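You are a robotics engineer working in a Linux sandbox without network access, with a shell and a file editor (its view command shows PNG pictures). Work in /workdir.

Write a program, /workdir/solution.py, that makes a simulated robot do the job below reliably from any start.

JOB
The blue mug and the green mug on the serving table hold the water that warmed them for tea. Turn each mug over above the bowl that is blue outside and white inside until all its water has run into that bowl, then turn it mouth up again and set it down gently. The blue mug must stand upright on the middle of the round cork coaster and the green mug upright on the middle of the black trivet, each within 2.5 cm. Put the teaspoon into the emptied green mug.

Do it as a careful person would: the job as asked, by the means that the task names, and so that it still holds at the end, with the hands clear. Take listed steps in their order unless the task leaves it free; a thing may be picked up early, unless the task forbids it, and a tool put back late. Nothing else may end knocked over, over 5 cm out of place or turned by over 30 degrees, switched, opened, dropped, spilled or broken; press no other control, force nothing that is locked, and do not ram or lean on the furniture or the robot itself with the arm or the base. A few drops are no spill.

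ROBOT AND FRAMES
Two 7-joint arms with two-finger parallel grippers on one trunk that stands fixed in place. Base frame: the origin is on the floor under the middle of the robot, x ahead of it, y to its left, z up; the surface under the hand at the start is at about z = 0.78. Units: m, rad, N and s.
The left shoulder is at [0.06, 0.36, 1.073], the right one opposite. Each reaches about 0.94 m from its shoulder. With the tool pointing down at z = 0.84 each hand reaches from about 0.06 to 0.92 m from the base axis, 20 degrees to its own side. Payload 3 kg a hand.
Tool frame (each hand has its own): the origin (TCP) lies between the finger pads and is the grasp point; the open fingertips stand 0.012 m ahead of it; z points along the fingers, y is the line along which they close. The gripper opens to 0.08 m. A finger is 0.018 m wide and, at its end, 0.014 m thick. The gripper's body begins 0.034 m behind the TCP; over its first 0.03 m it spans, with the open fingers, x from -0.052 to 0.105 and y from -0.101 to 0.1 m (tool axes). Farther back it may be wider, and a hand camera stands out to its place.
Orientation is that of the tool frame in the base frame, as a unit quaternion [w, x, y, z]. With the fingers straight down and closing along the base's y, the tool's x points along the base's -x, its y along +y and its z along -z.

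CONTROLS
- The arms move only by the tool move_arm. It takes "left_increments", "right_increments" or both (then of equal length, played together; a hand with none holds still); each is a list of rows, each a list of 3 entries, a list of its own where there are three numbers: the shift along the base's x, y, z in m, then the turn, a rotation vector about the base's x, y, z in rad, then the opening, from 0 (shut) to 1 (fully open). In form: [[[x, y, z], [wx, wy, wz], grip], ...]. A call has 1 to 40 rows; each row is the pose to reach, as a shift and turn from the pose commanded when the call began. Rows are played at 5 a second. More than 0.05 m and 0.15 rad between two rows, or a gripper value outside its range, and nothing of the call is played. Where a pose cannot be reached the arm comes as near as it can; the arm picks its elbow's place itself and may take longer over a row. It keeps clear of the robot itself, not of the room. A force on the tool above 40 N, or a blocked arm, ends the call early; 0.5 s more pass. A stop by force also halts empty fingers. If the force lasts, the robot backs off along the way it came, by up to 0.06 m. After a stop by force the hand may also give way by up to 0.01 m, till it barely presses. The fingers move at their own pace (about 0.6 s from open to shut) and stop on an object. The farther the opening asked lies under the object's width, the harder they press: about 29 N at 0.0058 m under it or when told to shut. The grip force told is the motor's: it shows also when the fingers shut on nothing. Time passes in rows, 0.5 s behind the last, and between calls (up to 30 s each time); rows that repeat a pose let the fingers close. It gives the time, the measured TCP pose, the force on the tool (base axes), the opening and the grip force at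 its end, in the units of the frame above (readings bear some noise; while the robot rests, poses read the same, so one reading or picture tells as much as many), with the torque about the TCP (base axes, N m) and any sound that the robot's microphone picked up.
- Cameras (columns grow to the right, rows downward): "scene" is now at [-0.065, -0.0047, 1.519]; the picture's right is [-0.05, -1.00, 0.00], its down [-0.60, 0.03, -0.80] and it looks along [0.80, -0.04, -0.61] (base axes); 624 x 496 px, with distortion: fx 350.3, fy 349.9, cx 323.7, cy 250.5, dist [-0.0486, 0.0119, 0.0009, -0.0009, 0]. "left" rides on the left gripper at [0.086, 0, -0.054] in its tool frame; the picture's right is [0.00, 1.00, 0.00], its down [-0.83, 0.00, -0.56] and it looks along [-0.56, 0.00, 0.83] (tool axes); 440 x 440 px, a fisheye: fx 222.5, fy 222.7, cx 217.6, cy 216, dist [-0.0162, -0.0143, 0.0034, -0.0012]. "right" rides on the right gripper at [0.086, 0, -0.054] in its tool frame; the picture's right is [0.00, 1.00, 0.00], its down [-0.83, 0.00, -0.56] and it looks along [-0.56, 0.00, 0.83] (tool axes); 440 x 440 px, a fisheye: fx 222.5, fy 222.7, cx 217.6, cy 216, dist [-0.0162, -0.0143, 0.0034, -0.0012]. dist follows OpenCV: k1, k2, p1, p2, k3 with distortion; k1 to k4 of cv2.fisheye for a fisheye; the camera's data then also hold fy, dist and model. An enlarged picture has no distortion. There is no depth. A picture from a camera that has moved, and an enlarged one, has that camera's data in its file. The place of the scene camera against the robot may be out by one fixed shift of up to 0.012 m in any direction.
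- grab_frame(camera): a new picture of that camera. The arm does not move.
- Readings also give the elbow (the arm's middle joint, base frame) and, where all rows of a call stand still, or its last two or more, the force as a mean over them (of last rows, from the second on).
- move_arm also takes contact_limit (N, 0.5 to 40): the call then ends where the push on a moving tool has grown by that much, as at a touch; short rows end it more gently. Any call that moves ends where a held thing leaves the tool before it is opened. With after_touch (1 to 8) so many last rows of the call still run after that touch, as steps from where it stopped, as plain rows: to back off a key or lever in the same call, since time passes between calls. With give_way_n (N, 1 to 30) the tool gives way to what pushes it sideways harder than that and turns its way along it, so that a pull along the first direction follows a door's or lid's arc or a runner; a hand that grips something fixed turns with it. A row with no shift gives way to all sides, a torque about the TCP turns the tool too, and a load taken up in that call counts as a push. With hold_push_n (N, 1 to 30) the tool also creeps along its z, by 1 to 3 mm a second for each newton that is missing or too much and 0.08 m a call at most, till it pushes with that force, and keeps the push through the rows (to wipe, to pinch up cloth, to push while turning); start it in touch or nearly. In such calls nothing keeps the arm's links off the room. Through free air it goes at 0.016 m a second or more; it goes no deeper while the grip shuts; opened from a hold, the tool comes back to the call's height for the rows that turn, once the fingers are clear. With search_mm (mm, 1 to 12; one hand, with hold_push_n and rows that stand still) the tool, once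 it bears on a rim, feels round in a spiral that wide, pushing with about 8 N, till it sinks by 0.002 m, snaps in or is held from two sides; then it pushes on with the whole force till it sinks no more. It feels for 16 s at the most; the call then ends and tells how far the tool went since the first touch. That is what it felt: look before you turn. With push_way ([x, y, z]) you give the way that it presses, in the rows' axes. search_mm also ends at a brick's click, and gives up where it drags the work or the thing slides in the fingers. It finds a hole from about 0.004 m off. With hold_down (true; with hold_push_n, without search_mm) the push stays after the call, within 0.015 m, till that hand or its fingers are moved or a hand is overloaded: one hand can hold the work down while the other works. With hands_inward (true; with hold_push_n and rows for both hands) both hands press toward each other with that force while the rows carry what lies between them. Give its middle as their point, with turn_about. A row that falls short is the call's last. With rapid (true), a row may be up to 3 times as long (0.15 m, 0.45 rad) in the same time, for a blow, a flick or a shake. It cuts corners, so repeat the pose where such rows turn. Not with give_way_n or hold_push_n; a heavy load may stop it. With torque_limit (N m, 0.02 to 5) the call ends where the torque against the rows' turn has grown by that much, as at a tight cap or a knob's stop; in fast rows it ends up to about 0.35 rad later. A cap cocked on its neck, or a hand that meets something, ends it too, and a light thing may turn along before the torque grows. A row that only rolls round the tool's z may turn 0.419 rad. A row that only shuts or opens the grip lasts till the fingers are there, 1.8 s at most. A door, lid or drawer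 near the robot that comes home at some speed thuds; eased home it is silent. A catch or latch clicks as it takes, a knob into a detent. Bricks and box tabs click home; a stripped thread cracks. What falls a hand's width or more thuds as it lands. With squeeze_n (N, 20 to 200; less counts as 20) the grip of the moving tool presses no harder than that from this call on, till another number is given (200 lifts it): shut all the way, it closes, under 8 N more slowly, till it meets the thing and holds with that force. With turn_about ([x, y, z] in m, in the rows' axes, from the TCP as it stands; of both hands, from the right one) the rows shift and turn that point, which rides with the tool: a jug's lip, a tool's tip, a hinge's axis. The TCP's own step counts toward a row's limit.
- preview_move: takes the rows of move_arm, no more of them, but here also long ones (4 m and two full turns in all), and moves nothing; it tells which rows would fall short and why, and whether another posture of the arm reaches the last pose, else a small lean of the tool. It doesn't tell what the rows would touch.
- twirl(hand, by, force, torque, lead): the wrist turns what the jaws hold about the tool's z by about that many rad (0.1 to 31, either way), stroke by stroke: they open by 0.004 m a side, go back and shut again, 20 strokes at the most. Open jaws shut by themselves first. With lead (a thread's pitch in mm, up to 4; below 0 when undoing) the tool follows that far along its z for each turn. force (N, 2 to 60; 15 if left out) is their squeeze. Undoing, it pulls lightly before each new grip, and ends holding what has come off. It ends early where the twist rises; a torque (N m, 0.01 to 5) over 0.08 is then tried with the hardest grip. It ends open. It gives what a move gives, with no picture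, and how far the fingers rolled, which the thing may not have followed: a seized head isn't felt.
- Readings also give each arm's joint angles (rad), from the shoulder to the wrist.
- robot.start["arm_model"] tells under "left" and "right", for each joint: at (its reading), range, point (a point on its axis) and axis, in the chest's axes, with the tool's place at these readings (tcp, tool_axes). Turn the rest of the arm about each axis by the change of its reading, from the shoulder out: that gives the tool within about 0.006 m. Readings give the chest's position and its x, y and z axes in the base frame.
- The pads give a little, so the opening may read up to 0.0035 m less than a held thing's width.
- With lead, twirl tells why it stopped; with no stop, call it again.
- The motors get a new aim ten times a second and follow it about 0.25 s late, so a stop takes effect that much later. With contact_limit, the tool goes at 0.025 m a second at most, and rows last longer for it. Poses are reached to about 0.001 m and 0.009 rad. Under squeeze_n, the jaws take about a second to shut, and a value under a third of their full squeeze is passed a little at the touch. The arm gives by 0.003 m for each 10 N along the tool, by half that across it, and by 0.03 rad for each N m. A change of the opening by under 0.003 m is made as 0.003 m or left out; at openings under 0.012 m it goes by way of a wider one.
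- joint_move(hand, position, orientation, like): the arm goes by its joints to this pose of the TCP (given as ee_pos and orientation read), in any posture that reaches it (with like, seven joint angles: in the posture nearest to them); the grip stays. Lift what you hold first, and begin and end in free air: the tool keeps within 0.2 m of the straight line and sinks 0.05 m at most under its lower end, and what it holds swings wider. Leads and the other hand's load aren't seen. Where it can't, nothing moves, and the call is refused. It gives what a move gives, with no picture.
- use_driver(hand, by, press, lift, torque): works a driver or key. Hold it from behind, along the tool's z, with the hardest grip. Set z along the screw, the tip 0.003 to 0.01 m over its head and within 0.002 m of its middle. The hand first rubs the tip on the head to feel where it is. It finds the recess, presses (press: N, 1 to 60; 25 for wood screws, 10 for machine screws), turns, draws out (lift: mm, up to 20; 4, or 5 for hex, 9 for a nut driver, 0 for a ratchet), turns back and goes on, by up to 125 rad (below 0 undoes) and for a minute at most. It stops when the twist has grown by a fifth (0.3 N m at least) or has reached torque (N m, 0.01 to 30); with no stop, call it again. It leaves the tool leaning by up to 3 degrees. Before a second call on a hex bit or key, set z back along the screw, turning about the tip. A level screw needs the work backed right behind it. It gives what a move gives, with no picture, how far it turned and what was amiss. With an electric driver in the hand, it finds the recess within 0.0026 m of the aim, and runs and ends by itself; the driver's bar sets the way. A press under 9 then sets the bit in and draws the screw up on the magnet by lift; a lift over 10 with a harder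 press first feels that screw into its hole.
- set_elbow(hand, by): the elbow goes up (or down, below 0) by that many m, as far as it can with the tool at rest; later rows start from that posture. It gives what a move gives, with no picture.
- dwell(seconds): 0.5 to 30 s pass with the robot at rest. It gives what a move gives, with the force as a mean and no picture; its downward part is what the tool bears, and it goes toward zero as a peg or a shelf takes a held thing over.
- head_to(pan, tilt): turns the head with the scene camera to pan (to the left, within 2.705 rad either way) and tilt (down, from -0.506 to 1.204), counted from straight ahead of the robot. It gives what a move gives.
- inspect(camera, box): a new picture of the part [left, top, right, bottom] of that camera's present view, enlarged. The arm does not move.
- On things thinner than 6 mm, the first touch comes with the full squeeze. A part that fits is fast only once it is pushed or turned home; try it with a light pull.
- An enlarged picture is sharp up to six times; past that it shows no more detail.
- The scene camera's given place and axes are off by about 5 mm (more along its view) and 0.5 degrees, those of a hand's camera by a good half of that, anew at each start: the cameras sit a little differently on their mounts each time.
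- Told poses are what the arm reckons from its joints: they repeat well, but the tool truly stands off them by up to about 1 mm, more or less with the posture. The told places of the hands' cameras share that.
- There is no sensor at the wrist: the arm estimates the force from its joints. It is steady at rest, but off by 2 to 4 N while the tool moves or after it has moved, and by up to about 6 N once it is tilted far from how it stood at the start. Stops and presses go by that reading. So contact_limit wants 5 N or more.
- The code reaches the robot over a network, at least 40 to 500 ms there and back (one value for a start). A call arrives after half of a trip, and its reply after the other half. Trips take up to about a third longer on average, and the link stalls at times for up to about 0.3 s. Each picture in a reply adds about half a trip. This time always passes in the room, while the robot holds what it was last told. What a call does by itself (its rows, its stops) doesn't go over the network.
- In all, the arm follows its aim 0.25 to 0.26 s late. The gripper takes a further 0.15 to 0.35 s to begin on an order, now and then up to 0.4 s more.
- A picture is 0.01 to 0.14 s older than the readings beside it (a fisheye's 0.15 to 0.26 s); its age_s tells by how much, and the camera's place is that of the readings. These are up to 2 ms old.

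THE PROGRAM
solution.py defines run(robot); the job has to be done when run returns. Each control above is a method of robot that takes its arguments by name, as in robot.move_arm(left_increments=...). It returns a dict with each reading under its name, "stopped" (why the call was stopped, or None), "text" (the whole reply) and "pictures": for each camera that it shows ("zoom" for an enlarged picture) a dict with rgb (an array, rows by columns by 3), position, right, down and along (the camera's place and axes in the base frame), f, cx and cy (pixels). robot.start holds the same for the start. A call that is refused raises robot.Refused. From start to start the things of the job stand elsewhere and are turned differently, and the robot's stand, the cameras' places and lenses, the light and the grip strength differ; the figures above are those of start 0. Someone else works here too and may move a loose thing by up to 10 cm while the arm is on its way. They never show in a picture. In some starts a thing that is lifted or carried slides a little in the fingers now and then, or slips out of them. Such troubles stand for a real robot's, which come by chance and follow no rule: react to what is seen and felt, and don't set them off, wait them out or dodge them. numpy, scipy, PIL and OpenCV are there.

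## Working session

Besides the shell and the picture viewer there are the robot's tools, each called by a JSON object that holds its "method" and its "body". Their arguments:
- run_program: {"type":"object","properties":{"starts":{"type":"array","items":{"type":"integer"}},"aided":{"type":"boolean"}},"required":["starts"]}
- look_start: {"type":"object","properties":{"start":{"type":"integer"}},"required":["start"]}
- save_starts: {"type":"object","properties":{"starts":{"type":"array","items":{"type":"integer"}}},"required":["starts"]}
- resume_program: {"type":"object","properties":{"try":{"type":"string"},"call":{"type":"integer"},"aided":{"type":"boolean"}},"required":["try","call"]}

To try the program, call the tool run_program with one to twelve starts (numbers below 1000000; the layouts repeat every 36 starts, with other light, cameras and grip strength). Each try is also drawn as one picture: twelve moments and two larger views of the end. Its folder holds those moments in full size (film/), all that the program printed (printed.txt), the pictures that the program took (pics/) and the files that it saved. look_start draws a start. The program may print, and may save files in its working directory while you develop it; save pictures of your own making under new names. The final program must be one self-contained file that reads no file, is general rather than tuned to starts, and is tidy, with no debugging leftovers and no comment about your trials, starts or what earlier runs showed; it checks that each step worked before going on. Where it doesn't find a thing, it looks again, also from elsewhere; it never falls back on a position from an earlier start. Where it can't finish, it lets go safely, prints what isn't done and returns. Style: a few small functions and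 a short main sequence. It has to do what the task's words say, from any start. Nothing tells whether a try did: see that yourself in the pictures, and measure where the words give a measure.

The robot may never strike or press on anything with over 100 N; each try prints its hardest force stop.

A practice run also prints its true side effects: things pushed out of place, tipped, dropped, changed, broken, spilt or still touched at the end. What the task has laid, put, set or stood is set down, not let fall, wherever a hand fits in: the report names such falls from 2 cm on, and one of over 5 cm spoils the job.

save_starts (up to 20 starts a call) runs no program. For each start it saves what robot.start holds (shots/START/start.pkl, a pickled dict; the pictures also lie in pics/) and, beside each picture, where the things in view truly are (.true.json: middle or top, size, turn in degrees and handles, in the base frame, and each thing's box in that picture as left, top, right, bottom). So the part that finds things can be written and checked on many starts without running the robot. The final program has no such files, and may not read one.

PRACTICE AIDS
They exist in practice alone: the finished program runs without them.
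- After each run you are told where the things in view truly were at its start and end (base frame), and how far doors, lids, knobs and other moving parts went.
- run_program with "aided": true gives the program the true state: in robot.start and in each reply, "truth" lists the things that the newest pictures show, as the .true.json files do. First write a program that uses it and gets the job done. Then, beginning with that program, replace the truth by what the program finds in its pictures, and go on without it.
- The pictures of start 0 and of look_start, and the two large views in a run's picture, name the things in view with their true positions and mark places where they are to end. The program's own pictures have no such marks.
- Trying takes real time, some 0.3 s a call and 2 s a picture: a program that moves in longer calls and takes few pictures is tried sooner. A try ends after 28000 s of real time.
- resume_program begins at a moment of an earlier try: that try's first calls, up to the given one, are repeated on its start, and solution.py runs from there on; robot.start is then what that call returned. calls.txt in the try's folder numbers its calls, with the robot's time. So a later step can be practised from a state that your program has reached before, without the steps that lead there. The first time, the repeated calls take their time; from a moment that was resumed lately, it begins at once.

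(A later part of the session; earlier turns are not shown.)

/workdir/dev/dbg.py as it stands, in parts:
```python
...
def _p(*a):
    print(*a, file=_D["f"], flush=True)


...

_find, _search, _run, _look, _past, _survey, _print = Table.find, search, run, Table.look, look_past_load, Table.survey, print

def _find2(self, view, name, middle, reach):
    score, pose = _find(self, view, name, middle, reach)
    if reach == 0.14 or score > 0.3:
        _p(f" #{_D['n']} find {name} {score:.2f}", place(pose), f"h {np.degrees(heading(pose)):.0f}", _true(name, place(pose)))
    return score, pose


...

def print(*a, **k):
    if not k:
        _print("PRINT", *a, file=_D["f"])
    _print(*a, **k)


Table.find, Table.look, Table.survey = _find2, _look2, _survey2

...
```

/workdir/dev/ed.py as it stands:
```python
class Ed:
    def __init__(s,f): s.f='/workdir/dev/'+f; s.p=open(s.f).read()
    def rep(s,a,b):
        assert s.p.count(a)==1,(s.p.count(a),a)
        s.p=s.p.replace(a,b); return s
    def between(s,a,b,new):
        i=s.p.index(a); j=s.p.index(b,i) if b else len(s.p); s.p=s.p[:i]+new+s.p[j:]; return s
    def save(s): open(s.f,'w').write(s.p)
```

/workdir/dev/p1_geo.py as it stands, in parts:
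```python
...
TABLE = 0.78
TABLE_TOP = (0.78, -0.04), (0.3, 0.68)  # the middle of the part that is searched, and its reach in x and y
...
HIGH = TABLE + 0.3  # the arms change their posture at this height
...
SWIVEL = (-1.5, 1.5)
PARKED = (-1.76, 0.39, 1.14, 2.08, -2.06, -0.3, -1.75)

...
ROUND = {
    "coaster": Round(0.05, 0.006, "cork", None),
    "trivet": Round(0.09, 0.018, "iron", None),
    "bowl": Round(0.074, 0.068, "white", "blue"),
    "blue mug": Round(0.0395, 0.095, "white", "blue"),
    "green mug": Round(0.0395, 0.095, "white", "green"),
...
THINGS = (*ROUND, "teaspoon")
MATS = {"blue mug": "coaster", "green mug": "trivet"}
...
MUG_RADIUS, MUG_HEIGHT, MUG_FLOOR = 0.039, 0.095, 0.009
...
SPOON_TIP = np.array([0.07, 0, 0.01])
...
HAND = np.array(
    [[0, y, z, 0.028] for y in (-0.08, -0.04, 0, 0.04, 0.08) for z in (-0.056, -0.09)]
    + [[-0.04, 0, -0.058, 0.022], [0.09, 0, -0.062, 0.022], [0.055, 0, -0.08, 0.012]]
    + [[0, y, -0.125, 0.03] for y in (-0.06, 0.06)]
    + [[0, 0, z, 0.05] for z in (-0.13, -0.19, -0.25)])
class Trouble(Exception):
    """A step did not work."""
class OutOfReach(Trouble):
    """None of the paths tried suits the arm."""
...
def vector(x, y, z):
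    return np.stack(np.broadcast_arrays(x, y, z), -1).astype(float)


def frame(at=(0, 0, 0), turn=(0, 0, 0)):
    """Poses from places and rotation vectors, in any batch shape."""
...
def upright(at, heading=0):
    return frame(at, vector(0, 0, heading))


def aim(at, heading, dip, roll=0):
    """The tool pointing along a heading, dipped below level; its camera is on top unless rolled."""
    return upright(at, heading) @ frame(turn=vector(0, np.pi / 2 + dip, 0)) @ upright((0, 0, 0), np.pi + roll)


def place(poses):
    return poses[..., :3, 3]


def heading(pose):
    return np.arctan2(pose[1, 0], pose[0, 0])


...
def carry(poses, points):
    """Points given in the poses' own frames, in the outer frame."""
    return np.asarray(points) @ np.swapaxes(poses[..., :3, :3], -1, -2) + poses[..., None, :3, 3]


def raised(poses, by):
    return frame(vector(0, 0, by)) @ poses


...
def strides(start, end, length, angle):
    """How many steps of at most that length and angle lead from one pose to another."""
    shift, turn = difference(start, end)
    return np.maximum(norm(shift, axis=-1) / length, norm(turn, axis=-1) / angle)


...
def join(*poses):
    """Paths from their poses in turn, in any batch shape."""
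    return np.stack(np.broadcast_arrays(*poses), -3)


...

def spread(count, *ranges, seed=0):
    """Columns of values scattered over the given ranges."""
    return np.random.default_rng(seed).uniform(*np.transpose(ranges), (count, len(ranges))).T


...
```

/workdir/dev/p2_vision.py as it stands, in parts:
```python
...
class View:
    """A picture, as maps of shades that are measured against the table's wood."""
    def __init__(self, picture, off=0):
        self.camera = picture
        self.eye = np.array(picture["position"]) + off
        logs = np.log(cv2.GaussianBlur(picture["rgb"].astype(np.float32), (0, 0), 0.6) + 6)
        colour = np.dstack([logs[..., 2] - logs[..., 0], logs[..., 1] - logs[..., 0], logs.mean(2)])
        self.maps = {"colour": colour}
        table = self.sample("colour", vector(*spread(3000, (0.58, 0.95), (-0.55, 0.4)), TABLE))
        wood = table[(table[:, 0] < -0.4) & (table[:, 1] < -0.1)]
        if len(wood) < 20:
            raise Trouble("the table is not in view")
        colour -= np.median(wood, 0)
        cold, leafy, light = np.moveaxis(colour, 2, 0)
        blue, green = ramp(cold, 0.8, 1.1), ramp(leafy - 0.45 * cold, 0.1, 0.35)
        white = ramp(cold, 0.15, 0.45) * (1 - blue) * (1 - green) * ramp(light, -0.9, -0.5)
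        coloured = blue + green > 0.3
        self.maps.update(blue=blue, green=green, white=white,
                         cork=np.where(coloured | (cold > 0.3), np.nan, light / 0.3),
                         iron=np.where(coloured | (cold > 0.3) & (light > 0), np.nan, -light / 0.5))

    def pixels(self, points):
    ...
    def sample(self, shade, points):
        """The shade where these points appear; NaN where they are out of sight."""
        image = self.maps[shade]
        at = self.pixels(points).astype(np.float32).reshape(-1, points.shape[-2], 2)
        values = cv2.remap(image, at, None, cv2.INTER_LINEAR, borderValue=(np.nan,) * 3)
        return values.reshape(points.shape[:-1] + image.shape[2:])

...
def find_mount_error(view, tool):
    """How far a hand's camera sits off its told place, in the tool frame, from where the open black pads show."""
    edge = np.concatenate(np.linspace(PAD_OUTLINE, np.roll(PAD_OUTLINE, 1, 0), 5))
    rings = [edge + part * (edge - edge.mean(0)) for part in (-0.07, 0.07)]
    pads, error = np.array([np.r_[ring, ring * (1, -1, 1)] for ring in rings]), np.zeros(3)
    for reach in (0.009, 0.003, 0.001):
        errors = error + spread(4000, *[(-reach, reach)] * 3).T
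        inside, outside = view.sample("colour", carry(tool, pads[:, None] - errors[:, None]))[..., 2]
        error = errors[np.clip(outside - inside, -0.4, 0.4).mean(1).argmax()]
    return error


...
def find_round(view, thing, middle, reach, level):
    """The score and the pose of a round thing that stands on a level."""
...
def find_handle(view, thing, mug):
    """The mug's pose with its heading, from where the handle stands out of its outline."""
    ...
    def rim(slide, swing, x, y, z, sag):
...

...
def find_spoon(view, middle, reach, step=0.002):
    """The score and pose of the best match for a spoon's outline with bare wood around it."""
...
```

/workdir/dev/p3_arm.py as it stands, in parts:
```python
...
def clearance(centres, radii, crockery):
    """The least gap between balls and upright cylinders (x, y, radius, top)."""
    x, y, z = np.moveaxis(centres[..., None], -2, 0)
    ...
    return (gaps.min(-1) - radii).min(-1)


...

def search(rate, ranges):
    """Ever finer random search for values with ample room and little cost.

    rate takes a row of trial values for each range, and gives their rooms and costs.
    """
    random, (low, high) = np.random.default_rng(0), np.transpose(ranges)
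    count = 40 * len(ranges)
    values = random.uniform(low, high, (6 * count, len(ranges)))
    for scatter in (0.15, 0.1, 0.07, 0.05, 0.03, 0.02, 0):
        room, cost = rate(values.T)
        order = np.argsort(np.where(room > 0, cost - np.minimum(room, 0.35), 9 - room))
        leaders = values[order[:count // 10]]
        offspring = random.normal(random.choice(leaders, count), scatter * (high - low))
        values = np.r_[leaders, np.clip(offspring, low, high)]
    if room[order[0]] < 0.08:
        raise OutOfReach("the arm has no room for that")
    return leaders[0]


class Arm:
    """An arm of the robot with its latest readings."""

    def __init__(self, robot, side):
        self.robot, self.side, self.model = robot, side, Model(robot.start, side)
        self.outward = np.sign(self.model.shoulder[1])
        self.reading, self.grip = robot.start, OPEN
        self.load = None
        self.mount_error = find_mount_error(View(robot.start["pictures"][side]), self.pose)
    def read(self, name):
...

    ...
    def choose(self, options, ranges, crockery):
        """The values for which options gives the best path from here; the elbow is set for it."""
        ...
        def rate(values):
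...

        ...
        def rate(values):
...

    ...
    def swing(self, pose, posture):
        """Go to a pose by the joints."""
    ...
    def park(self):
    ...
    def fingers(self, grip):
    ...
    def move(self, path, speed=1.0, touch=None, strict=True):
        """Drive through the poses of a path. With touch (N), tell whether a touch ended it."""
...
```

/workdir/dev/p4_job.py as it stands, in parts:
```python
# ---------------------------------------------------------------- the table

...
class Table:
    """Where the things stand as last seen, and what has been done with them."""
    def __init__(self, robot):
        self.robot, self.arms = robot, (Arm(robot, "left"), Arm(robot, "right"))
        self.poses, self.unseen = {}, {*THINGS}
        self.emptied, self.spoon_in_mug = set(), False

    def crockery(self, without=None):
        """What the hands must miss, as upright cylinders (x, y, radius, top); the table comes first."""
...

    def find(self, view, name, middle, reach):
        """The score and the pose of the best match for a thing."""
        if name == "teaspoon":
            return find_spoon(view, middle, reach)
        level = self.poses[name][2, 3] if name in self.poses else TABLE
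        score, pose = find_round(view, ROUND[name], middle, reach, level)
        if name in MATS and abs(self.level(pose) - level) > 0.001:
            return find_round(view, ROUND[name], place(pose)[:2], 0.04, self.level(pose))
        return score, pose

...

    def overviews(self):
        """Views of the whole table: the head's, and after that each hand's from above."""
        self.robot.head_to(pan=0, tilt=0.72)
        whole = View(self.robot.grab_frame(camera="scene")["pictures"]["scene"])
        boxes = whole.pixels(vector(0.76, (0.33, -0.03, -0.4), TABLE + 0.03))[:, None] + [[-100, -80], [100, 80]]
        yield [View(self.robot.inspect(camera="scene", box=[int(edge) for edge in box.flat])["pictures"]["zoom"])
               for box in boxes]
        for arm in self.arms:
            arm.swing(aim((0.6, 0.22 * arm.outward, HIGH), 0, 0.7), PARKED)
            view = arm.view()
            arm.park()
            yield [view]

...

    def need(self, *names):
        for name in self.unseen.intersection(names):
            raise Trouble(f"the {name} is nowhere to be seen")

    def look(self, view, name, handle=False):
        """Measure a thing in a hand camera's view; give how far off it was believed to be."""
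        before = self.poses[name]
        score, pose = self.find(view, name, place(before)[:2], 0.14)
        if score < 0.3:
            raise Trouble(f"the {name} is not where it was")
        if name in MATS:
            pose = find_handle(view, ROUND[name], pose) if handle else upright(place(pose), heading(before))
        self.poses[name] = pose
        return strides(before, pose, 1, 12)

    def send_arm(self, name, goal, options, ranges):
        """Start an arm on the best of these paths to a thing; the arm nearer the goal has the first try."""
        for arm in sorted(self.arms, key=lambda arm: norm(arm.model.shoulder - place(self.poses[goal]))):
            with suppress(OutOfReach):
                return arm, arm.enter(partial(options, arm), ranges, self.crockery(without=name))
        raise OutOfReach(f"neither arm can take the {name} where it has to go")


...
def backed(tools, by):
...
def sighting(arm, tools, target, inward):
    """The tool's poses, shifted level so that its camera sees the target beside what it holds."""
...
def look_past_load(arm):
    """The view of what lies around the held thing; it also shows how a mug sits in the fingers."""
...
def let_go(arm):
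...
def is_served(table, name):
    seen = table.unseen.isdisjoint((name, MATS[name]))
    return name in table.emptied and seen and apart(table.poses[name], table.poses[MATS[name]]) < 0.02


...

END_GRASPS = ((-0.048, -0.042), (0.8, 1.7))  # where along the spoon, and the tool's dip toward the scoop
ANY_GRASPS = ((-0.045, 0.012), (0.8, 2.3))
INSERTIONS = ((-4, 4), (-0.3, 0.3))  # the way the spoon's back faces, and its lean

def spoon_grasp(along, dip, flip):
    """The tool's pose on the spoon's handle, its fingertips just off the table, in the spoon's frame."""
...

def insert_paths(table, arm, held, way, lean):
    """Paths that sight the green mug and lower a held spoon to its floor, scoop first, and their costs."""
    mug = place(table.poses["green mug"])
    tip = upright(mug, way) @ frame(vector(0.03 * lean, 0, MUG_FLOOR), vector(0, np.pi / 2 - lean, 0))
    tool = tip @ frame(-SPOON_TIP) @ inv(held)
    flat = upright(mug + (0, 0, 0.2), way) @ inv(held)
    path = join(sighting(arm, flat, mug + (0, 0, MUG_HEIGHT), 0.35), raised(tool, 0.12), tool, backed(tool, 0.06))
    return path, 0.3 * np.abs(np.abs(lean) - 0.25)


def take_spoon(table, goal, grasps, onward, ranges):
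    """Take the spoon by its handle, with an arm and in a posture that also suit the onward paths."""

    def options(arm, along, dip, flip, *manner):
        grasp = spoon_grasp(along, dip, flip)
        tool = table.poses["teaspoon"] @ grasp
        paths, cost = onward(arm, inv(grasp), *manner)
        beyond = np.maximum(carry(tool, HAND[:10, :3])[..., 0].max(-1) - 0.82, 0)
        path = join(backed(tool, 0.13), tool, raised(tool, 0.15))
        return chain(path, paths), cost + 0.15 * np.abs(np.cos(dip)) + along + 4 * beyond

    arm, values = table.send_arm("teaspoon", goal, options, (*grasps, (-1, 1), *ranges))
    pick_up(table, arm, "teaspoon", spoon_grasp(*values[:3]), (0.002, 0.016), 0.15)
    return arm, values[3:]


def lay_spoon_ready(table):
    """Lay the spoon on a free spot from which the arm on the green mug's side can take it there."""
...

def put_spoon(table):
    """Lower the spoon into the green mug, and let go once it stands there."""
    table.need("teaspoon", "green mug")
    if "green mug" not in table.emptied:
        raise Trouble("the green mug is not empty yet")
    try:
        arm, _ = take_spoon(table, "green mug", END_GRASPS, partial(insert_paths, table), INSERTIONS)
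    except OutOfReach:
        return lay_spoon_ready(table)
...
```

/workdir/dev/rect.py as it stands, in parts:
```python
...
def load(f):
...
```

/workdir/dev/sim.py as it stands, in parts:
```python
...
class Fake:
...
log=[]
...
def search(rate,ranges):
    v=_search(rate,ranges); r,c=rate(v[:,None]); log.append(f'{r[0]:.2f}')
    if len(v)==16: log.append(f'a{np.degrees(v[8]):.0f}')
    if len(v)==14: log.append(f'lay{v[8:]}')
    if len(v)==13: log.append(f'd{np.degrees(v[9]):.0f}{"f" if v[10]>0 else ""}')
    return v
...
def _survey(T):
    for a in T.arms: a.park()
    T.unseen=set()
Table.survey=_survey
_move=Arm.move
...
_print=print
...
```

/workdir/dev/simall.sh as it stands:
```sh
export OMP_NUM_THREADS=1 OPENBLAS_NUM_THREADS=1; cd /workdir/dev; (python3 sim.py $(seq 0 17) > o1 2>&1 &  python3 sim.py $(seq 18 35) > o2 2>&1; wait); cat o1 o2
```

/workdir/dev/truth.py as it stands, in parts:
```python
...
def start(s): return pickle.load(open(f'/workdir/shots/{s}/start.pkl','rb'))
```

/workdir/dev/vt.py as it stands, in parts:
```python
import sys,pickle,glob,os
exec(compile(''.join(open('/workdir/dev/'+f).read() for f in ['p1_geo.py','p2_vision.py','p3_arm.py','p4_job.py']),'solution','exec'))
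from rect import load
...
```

```bash
cd /workdir/dev && python3 - <<'E'
from ed import Ed
Ed('p1_geo.py').rep('''PARKED = (''','''RANDOM = np.random.default_rng(0)
PARKED = (''').rep('''def spread(count, *ranges, seed=0):
    """Columns of values scattered over the given ranges."""
    return np.random.default_rng(seed).uniform(*np.transpose(ranges), (count, len(ranges))).T
''','''def spread(count, *ranges):
    """Rows of values scattered over the given ranges."""
    return RANDOM.uniform(*np.transpose(ranges), (count, len(ranges)))
''').save()
Ed('p2_vision.py').rep('vector(*spread(3000, (0.58, 0.95), (-0.55, 0.4)), TABLE)','spread(3000, (0.58, 0.95), (-0.55, 0.4), (TABLE, TABLE))'
).rep('spread(4000, *[(-reach, reach)] * 3).T','spread(4000, *[(-reach, reach)] * 3)').save()
Ed('p3_arm.py').between('def search(','class Arm','''def search(rate, ranges):
    """Ever finer random search for values with ample room and little cost; it starts over while room is scant.

    rate takes a row of trial values for each range, and gives their rooms and costs.
    """
    (low, high), count = np.transpose(ranges), 40 * len(ranges)
    best, most = None, 0.08
    for _ in range(3):
        values = spread(6 * count, *ranges)
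        for scatter in (0.15, 0.1, 0.07, 0.05, 0.03, 0.02, 0):
            room, cost = rate(values.T)
            order = np.argsort(np.where(room > 0, cost - np.minimum(room, 0.35), 9 - room))
            leaders = values[order[:count // 10]]
            offspring = RANDOM.normal(RANDOM.choice(leaders, count), scatter * (high - low))
            values = np.r_[leaders, np.clip(offspring, low, high)]
        if room[order[0]] > most:
            best, most = leaders[0], room[order[0]]
        if most > 0.15:
            break
    if best is None:
        raise OutOfReach("the arm has no room for that")
    return best


''').save()
Ed('p4_job.py').between('    def find(self','    def overviews','''    def match(self, view, name, middle, reach):
        """The score and the pose of the best match for a thing."""
        if name == "teaspoon":
            return find_spoon(view, middle, reach)
        level = self.poses[name][2, 3] if name in self.poses else TABLE
        score, pose = find_round(view, ROUND[name], middle, reach, level)
        if name in MATS and abs(self.level(pose) - level) > 0.001:
            return find_round(view, ROUND[name], place(pose)[:2], 0.04, self.level(pose))
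        return score, pose

    def find(self, views, name, middle, reach):
        """Note a thing's pose if these views show it. At its last place less will do: it may be partly covered."""
        last = self.poses.get(name)
        areas = [(middle, reach, 0.46)] + ([] if last is None else [(place(last)[:2], 0.03, 0.28)])
        for middle, reach, least in areas:
            score, pose = max((self.match(view, name, middle, reach) for view in views), key=lambda match: match[0])
            if score > least:
                self.poses[name] = upright(place(pose), heading(last)) if name in MATS and last is not None else pose
                return True
        return False

''').between('    def overviews','    def need','''    def zoom(self, points, reach):
        """The head camera's enlarged views around these points, reaching that many pixels sideways."""
        self.robot.head_to(pan=0, tilt=0.72)
        whole = View(self.robot.grab_frame(camera="scene")["pictures"]["scene"])
        boxes = whole.pixels(points)[:, None] + np.outer((-1, 1), (reach, 0.8 * reach))
        return [View(self.robot.inspect(camera="scene", box=[int(edge) for edge in box.flat])["pictures"]["zoom"])
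                for box in boxes]

    def overviews(self):
        """Views of the whole table: the head's, and after that each hand's from above."""
        yield self.zoom(vector(0.76, (0.33, -0.03, -0.4), TABLE + 0.03), 100)
        for arm in self.arms:
            arm.swing(aim((0.6, 0.22 * arm.outward, HIGH), 0, 0.7), PARKED)
            view = arm.view()
            arm.park()
            yield [view]

    def survey(self):
        """Find all the things anew, with the arms out of the way."""
        self.unseen = [*THINGS]
        for arm in self.arms:
            arm.park()
        for views in self.overviews():
            self.unseen = [name for name in self.unseen if not self.find(views, name, *TABLE_TOP)]
            self.spoon_in_mug &= "teaspoon" in self.unseen
            if self.unseen == (["teaspoon"] if self.spoon_in_mug else []):
                break

''').between('    def need','    def send_arm','''    def need(self, *names):
        for name in set(names).intersection(self.unseen):
            raise Trouble(f"the {name} is nowhere to be seen")

    def look(self, view, name, handle=False):
        """Measure a thing in a hand camera's view; give how far off it was believed to be."""
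        before = self.poses[name]
        if not self.find([view], name, place(before)[:2], 0.14):
            raise Trouble(f"the {name} is not where it was")
        if handle and name in MATS:
            self.poses[name] = find_handle(view, ROUND[name], self.poses[name])
        return strides(before, self.poses[name], 1, 12)

''').rep('self.poses, self.unseen = {}, {*THINGS}','self.poses, self.unseen = {}, [*THINGS]'
).rep('seen = table.unseen.isdisjoint((name, MATS[name]))','seen = {name, MATS[name]}.isdisjoint(table.unseen)'
).rep('END_GRASPS = ((-0.048, -0.042), (0.8, 1.7))','END_GRASPS = ((-0.035, -0.031), (0.8, 1.7))'
).rep('ANY_GRASPS = ((-0.045, 0.012), (0.8, 2.3))','ANY_GRASPS = ((-0.035, 0.012), (0.8, 2.3))'
).rep("INSERTIONS = ((-4, 4), (-0.3, 0.3))  # the way the spoon's back faces, and its lean","INSERTIONS = ((-4, 4), (-0.1, 0.35))  # the way the spoon's hollow faces, and its lean"
).between('def insert_paths','def take_spoon','''def insert_paths(table, arm, held, way, lean):
    """Paths that sight the green mug and lower a held spoon to its floor, scoop first, and their costs.

    The tip is aimed past the middle, so that it still goes in if the spoon has sagged in the fingers.
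    """
    mug = place(table.poses["green mug"])
    tip = upright(mug, way) @ frame((0.016, 0, MUG_FLOOR + 0.002), vector(0, np.pi / 2 - lean, 0))
    tool = tip @ frame(-SPOON_TIP) @ inv(held)
    flat = upright(mug + (0, 0, 0.2), way) @ inv(held)
    path = join(sighting(arm, flat, mug + (0, 0, MUG_HEIGHT), 0.35), raised(tool, 0.12), tool, backed(tool, 0.06))
    return path, 0.2 * np.abs(lean - 0.25)


''').rep('cost + 0.15 * np.abs(np.cos(dip)) + along + 4 * beyond','cost + 0.15 * np.abs(dip - 1.3) + 4 * beyond'
).between('def put_spoon','# ------','''def insert_spoon(table, arm):
    """Lower the held spoon into the green mug, and let go once it stands there."""

    def options(*manner):
        return insert_paths(table, arm, arm.load.pose, *manner)

    for _ in range(3):
        manner = arm.choose(options, INSERTIONS, table.crockery())
        arm.move(options(*manner)[0][:1])
        if table.look(look_past_load(arm), "green mug") < 0.04:
            break
    else:
        raise Trouble("the green mug does not stay in place")
    _, above, tool, _ = options(*manner)[0]
    arm.move([above])
    arm.move([tool], 0.2, touch=5)
    if place(arm.pose)[2] > place(tool)[2] + 0.025:
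        arm.move([above], 0.5)
        raise Trouble("the teaspoon met something on its way into the mug")
    let_go(arm)


def put_spoon(table):
    """Put the spoon into the green mug, and see that its handle has appeared above the rim."""
    table.need("teaspoon", "green mug")
    if "green mug" not in table.emptied:
        raise Trouble("the green mug is not empty yet")
    mouth = carry(table.poses["green mug"], [(0, 0, MUG_HEIGHT + 0.01)])
    before, = table.zoom(mouth, 60)
    try:
        arm, _ = take_spoon(table, "green mug", END_GRASPS, partial(insert_paths, table), INSERTIONS)
    except OutOfReach:
        return lay_spoon_ready(table)
    insert_spoon(table, arm)
    arm.park()
    after, = table.zoom(mouth, 60)
    if share_changed(before, after, mouth + spread(3000, (-0.04, 0.04), (-0.04, 0.04), (0, 0.01))) < 0.003:
        raise Trouble("the teaspoon does not show in the mug")
    table.spoon_in_mug = True


''').save()
open('p2_vision.py','a').write('''
def share_changed(before, after, points):
    """The share of these points that look different in two views."""
    return np.mean(norm(after.sample("colour", points) - before.sample("colour", points), axis=-1) > 0.25)

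''')
E
tail -12 p2_vision.py; cat > c9.py <<'E'
exec(open('vt.py').read())
L=pickle.load(open('layouts.pkl','rb'))
for s in (1,3,24,40):
    fs=sorted(glob.glob(f'../runs/018_start{s}/pics/*zoom.png')); V=[View(load(f[:-4])) for f in fs[8::3]]
    m=place(find_round(V[0],ROUND['green mug'],L[s%36]['trivet'],.04,.798)[1])+(0,0,.105)
    for r in (.04,.05):
        P=m+spread(3000,(-r,r),(-r,r),(0,.01))
        print(s,r,[round(share_changed(V[0],v,P),4) for v in V[1:]], [round(np.percentile(norm(V[0].sample("colour",P)-v.sample("colour",P),axis=1),99.7),2) for v in V[1:]])
E
python3 c9.py
```

```text
        score = body - mean_over(foreign, 1.0 * ((scoop > 1.25) & (stem > 0.007) & ((scoop < 1.7) | (stem < 0.014))))
        i, j = np.unravel_index(score.argmax(), score.shape)
        if score[i, j] > best[0]:
            best = (score[i, j], upright((*grid[i + pad, j + pad, :2], TABLE), way))
    return best



def share_changed(before, after, points):
    """The share of these points that look different in two views."""
    return np.mean(norm(after.sample("colour", points) - before.sample("colour", points), axis=-1) > 0.25)

1 0.04 [np.float64(0.0), np.float64(0.0), np.float64(0.0), np.float64(0.0), np.float64(0.0273)] [np.float32(0.05), np.float32(0.05), np.float32(0.07), np.float32(0.05), np.float32(0.86)]
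1 0.05 [np.float64(0.0), np.float64(0.0), np.float64(0.0), np.float64(0.0), np.float64(0.0223)] [np.float32(0.05), np.float32(0.04), np.float32(0.05), np.float32(0.05), np.float32(0.81)]
3 0.04 [np.float64(0.0), np.float64(0.0), np.float64(0.0043)] [np.float32(0.07), np.float32(0.07), np.float32(0.33)]
3 0.05 [np.float64(0.0), np.float64(0.0), np.float64(0.0107)] [np.float32(0.08), np.float32(0.1), np.float32(0.56)]
24 0.04 [np.float64(0.0), np.float64(0.0), np.float64(0.0457)] [np.float32(0.04), np.float32(0.04), np.float32(0.8)]
24 0.05 [np.float64(0.0), np.float64(0.0), np.float64(0.0527)] [np.float32(0.05), np.float32(0.06), np.float32(0.82)]
40 0.04 [np.float64(0.0347)] [np.float32(0.86)]
40 0.05 [np.float64(0.045)] [np.float32(0.85)]
```

```bash
cd /workdir/dev && python3 - <<'E'
from ed import Ed
Ed('p2_vision.py').rep('''    return best



def share''','''    return best


def share''').rep('axis=-1) > 0.25)\n\n','axis=-1) > 0.2)\n\n\n').save()
Ed('p4_job.py').rep('spread(3000, (-0.04, 0.04), (-0.04, 0.04), (0, 0.01))','spread(3000, (-0.055, 0.055), (-0.055, 0.055), (0, 0))').save()
Ed('dbg.py').rep('= Table.find, search','= Table.match, search').rep('Table.find, Table.look, Table.survey = _find2','Table.match, Table.look, Table.survey = _find2').rep('if reach == 0.14 or score > 0.3:','if np.ndim(reach) == 0 or score > 0.3:').rep('''def print(''','''_share = share_changed


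def share_changed(*a):
    _p(" changed", _share(*a))
    return _share(*a)


def print(''').save()
Ed('sim.py').rep('T.unseen=set()\n','T.unseen=[]\nTable.zoom=lambda *a:[0]\nshare_changed=lambda *a:1\n').rep('''if len(v)==13: log.append(f'd{np.degrees(v[9]):.0f}{"f" if v[10]>0 else ""}')''','''if len(v)==13: log.append(f'd{np.degrees(v[9]):.0f}{"f" if v[10]>0 else ""} l{v[12]:.2f}')''').save()
E
sh build.sh dbg; sh simall.sh > /dev/null; cut -c1-170 o1 o2
```

```text
Still running in the background as job /tmp/bash_jobs.1000/174ace9ce4ba (pid 4431).
```

```bash
sleep 120; cd /workdir/dev; cut -c1-170 o1 o2
```

```text
0 L 0.33 a39 0.34 0.35 R 0.36 a35 0.35 0.35 R 0.33 d69 l0.25 0.34 <Done.> min 0.34 rows 502 39s
1 L 0.30 a42 0.34 0.35 R 0.27 a35 0.31 0.35 R 0.25 d79 l0.25 0.26 <Done.> min 0.26 rows 511 38s
2 L 0.22 a33 0.20 0.12 R 0.32 a43 0.36 0.35 R 0.32 d68 l0.23 0.33 <Done.> min 0.12 rows 518 38s
3 L 0.34 a35 0.35 0.35 R 0.24 a40 0.28 0.35 R 0.35 d66 l0.28 0.35 <Done.> min 0.24 rows 532 39s
4 L 0.22 a34 0.23 0.30 R 0.34 a37 0.35 0.35 R 0.29 d58 l0.29 0.33 <Done.> min 0.21 rows 502 40s
5 L 0.22 a36 0.35 0.31 R 0.19 a26 0.19 0.19 R x L x L x R x <e teaspoon where it has to go.> R x L x L x R x <e teaspoon where it has to go.> R x L x L x R x <e teaspoon 
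6 L 0.21 a36 0.35 0.35 R 0.28 a26 0.30 0.31 R 0.27 d90f l-0.10 0.27 <Done.> min 0.20 rows 523 38s
7 L 0.26 a35 0.24 0.22 R 0.35 a34 0.35 0.35 R 0.35 d73f l-0.09 0.35 <Done.> min 0.22 rows 519 39s
8 L 0.34 a35 0.36 0.35 R 0.33 a29 0.26 0.27 R 0.35 d74f l-0.08 0.35 <Done.> min 0.26 rows 513 38s
9 L 0.28 a35 0.36 0.35 R 0.21 a33 0.18 0.15 R 0.30 d74f l0.01 0.30 <Done.> min 0.15 rows 545 41s
10 L 0.35 a45 0.37 0.35 R 0.18 a35 0.22 0.20 R 0.35 d67 l0.25 0.35 <Done.> min 0.21 rows 513 36s
11 L x R x <e blue mug where it has to go.> L 0.13 a61 0.35 0.36 R 0.28 a42 0.28 0.28 R 0.22 d50 l0.25 0.41 <Done.> min 0.28 rows 514 86s
12 L 0.35 a40 0.35 0.35 R 0.26 a32 0.26 0.35 R 0.31 d71f l0.04 0.30 <Done.> min 0.25 rows 525 34s
13 L 0.31 a37 0.33 0.35 R 0.20 a29 0.24 0.30 R 0.33 d59 l0.35 0.35 <Done.> min 0.26 rows 503 33s
14 L 0.36 a39 0.35 0.35 R 0.22 a36 0.23 0.21 R 0.32 d71 l0.26 0.33 <Done.> min 0.21 rows 523 33s
15 L 0.34 a36 0.35 0.35 R 0.23 a33 0.21 0.26 R 0.13 d94 l0.14 0.15 <Done.> min 0.18 rows 529 45s
16 L 0.24 a36 0.36 0.35 R 0.17 a26 0.16 0.17 R 0.14 d47 l0.25 0.27 <Done.> min 0.19 rows 525 48s
17 L 0.31 a34 0.32 0.35 R 0.32 a34 0.34 0.35 R 0.29 d69f l0.09 0.32 <Done.> min 0.32 rows 511 37s
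18 L x R x <e blue mug where it has to go.> L x R x <e blue mug where it has to go.> L x R x <e blue mug where it has to go.> L x R x <e blue mug where it has to go.> L x
19 L 0.33 a39 0.33 0.35 R 0.23 a34 0.23 0.17 R 0.17 d87 l0.27 0.19 <Done.> min 0.18 rows 517 37s
20 L 0.30 a34 0.34 0.35 R 0.28 a34 0.28 0.35 R 0.20 d85 l0.26 0.21 <Done.> min 0.28 rows 506 40s
21 L 0.35 a36 0.36 0.35 R 0.23 a35 0.26 0.29 R x L x L 0.20 lay[ 0.01  2.06  0.86 -0.02  0.09  0.89] R 0.33 d70 l0.35 0.33 <Done.> min 0.00 rows 609 57s
22 L 0.26 a34 0.29 0.35 R 0.29 a36 0.34 0.35 R 0.30 d69f l0.07 0.30 <Done.> min 0.29 rows 521 41s
23 L 0.33 a35 0.33 0.35 R 0.24 a33 0.23 0.28 R 0.21 d83 l0.25 0.23 <Done.> min 0.24 rows 507 37s
24 L 0.26 a33 0.36 0.35 R 0.21 a32 0.21 0.24 R x L x R 0.25 lay[ 0.01  2.22  0.59 -0.02  0.1   1.41] R 0.28 d74f l0.05 0.35 <Done.> min 0.12 rows 640 55s
25 L 0.33 a42 0.36 0.36 R 0.12 a35 0.23 0.16 R x L x L 0.35 lay[-0.03  1.44 -0.23 -0.02  0.07  0.89] R 0.26 d76 l0.28 0.28 <Done.> min 0.21 rows 624 75s
26 L 0.19 a34 0.19 0.09 R 0.17 a35 0.19 0.20 R 0.33 d63 l0.35 0.35 <Done.> min 0.16 rows 493 34s
27 L 0.36 a39 0.35 0.36 R 0.21 a35 0.23 0.21 R 0.20 d82 l0.23 0.20 <Done.> min 0.21 rows 520 36s
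28 L 0.33 a33 0.35 0.35 R 0.29 a33 0.31 0.36 R 0.32 d71f l0.03 0.33 <Done.> min 0.31 rows 502 38s
29 L 0.24 a41 0.36 0.35 R 0.23 a37 0.24 0.20 R 0.25 d75 l0.28 0.25 <Done.> min 0.20 rows 529 38s
30 L 0.34 a37 0.30 0.35 R 0.29 a34 0.33 0.35 R 0.15 d87 l0.30 0.15 <Done.> min 0.20 rows 520 42s
31 L 0.23 a34 0.35 0.35 R 0.25 a34 0.27 0.31 R 0.30 d69 l0.35 0.29 <Done.> min 0.23 rows 504 38s
32 L 0.26 a34 0.29 0.35 R 0.31 a32 0.32 0.36 R x L x L 0.35 lay[ 0.    1.3  -0.47 -0.02  0.02  0.94] R 0.24 d87f l-0.02 0.29 <Done.> min 0.26 rows 636 62s
33 L 0.33 a38 0.36 0.35 R 0.29 a30 0.29 0.36 R x L x L 0.34 lay[-0.03  1.32  0.73 -0.01  0.08  0.5 ] R 0.28 d69 l0.30 0.27 <Done.> min 0.29 rows 612 59s
34 L 0.26 a34 0.35 0.35 R 0.21 a29 0.21 0.35 R 0.29 d55 l0.32 0.33 <Done.> min 0.21 rows 508 35s
35 L 0.31 a37 0.36 0.35 R 0.21 a34 0.21 0.18 R 0.20 d84 l0.25 0.22 <Done.> min 0.19 rows 534 36s
```

```bash
cd /workdir/dev && python3 - <<'E'
from ed import Ed
Ed('p3_arm.py').rep('order = np.argsort(np.where(room > 0, cost - np.minimum(room, 0.35), 9 - room))','order = np.argsort(np.where(room > 0, cost - 0.3 * np.log(np.clip(room, 1e-6, 0.35)), 9 - room))').save()
E
cat > s4.py <<'E'
import sys; s=int(sys.argv[1]); sys.argv=['x']; __name__='x'
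exec(open('sim.py').read())
_print({k:(np.round(v,3).tolist() if k!='spoon' else (np.round(v[0],3).tolist(),v[1])) for k,v in L[s].items()})
R=Fake(start(s)); R.layout=dict(L[s]); T=Table(R); T.survey()
for n,m in MATS.items(): T.poses[n]=raised(T.poses[m],ROUND[m].height)
cr=T.crockery()
for flip in(-1,1):
  for along in(-.045,-.033,-.01,.012):
    o=[]
    for dip in np.arange(.5,2.6,.2):
        tool=T.poses['teaspoon']@spoon_grasp(along,dip,flip); o.append(round(float(clearance(carry(tool,HAND[:,:3]),HAND[:,3],cr))*1e3))
    _print(flip,along,o)
E
python3 s4.py 5; python3 sim.py 18 11
```

```text
{'blue mug': [0.973, 0.405], 'green mug': [0.647, -0.132], 'bowl': [0.694, 0.195], 'coaster': [0.722, 0.393], 'trivet': [0.646, -0.401], 'spoon': ([0.712, 0.035], 0.0)}
-1 -0.045 [-15, 0, -3, -8, -14, -18, -21, -23, -24, -23, -42]
-1 -0.033 [-15, -5, -10, -14, -19, -22, -23, -24, -23, -21, -42]
-1 -0.01 [-15, -17, -20, -22, -24, -24, -22, -20, -16, -20, -42]
-1 0.012 [-22, -23, -24, -24, -23, -20, -16, -11, -5, -20, -42]
1 -0.045 [-57, -35, -13, -8, -14, -18, -21, -23, -24, -23, -22]
1 -0.033 [-57, -35, -13, -14, -19, -22, -23, -24, -23, -21, -19]
1 -0.01 [-57, -35, -20, -22, -24, -24, -22, -20, -16, -12, -8]
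1 0.012 [-57, -35, -24, -24, -23, -20, -16, -11, -5, 1, -4]
18 L 0.17 a59 0.33 0.35 R 0.32 a31 0.35 0.36 R 0.19 d88 l0.35 0.19 <Done.> min 0.32 rows 506 55s
11 L 0.21 a69 0.35 0.35 R 0.16 a26 0.16 0.18 R 0.22 d50 l0.25 0.38 <Done.> min 0.16 rows 530 38s
```

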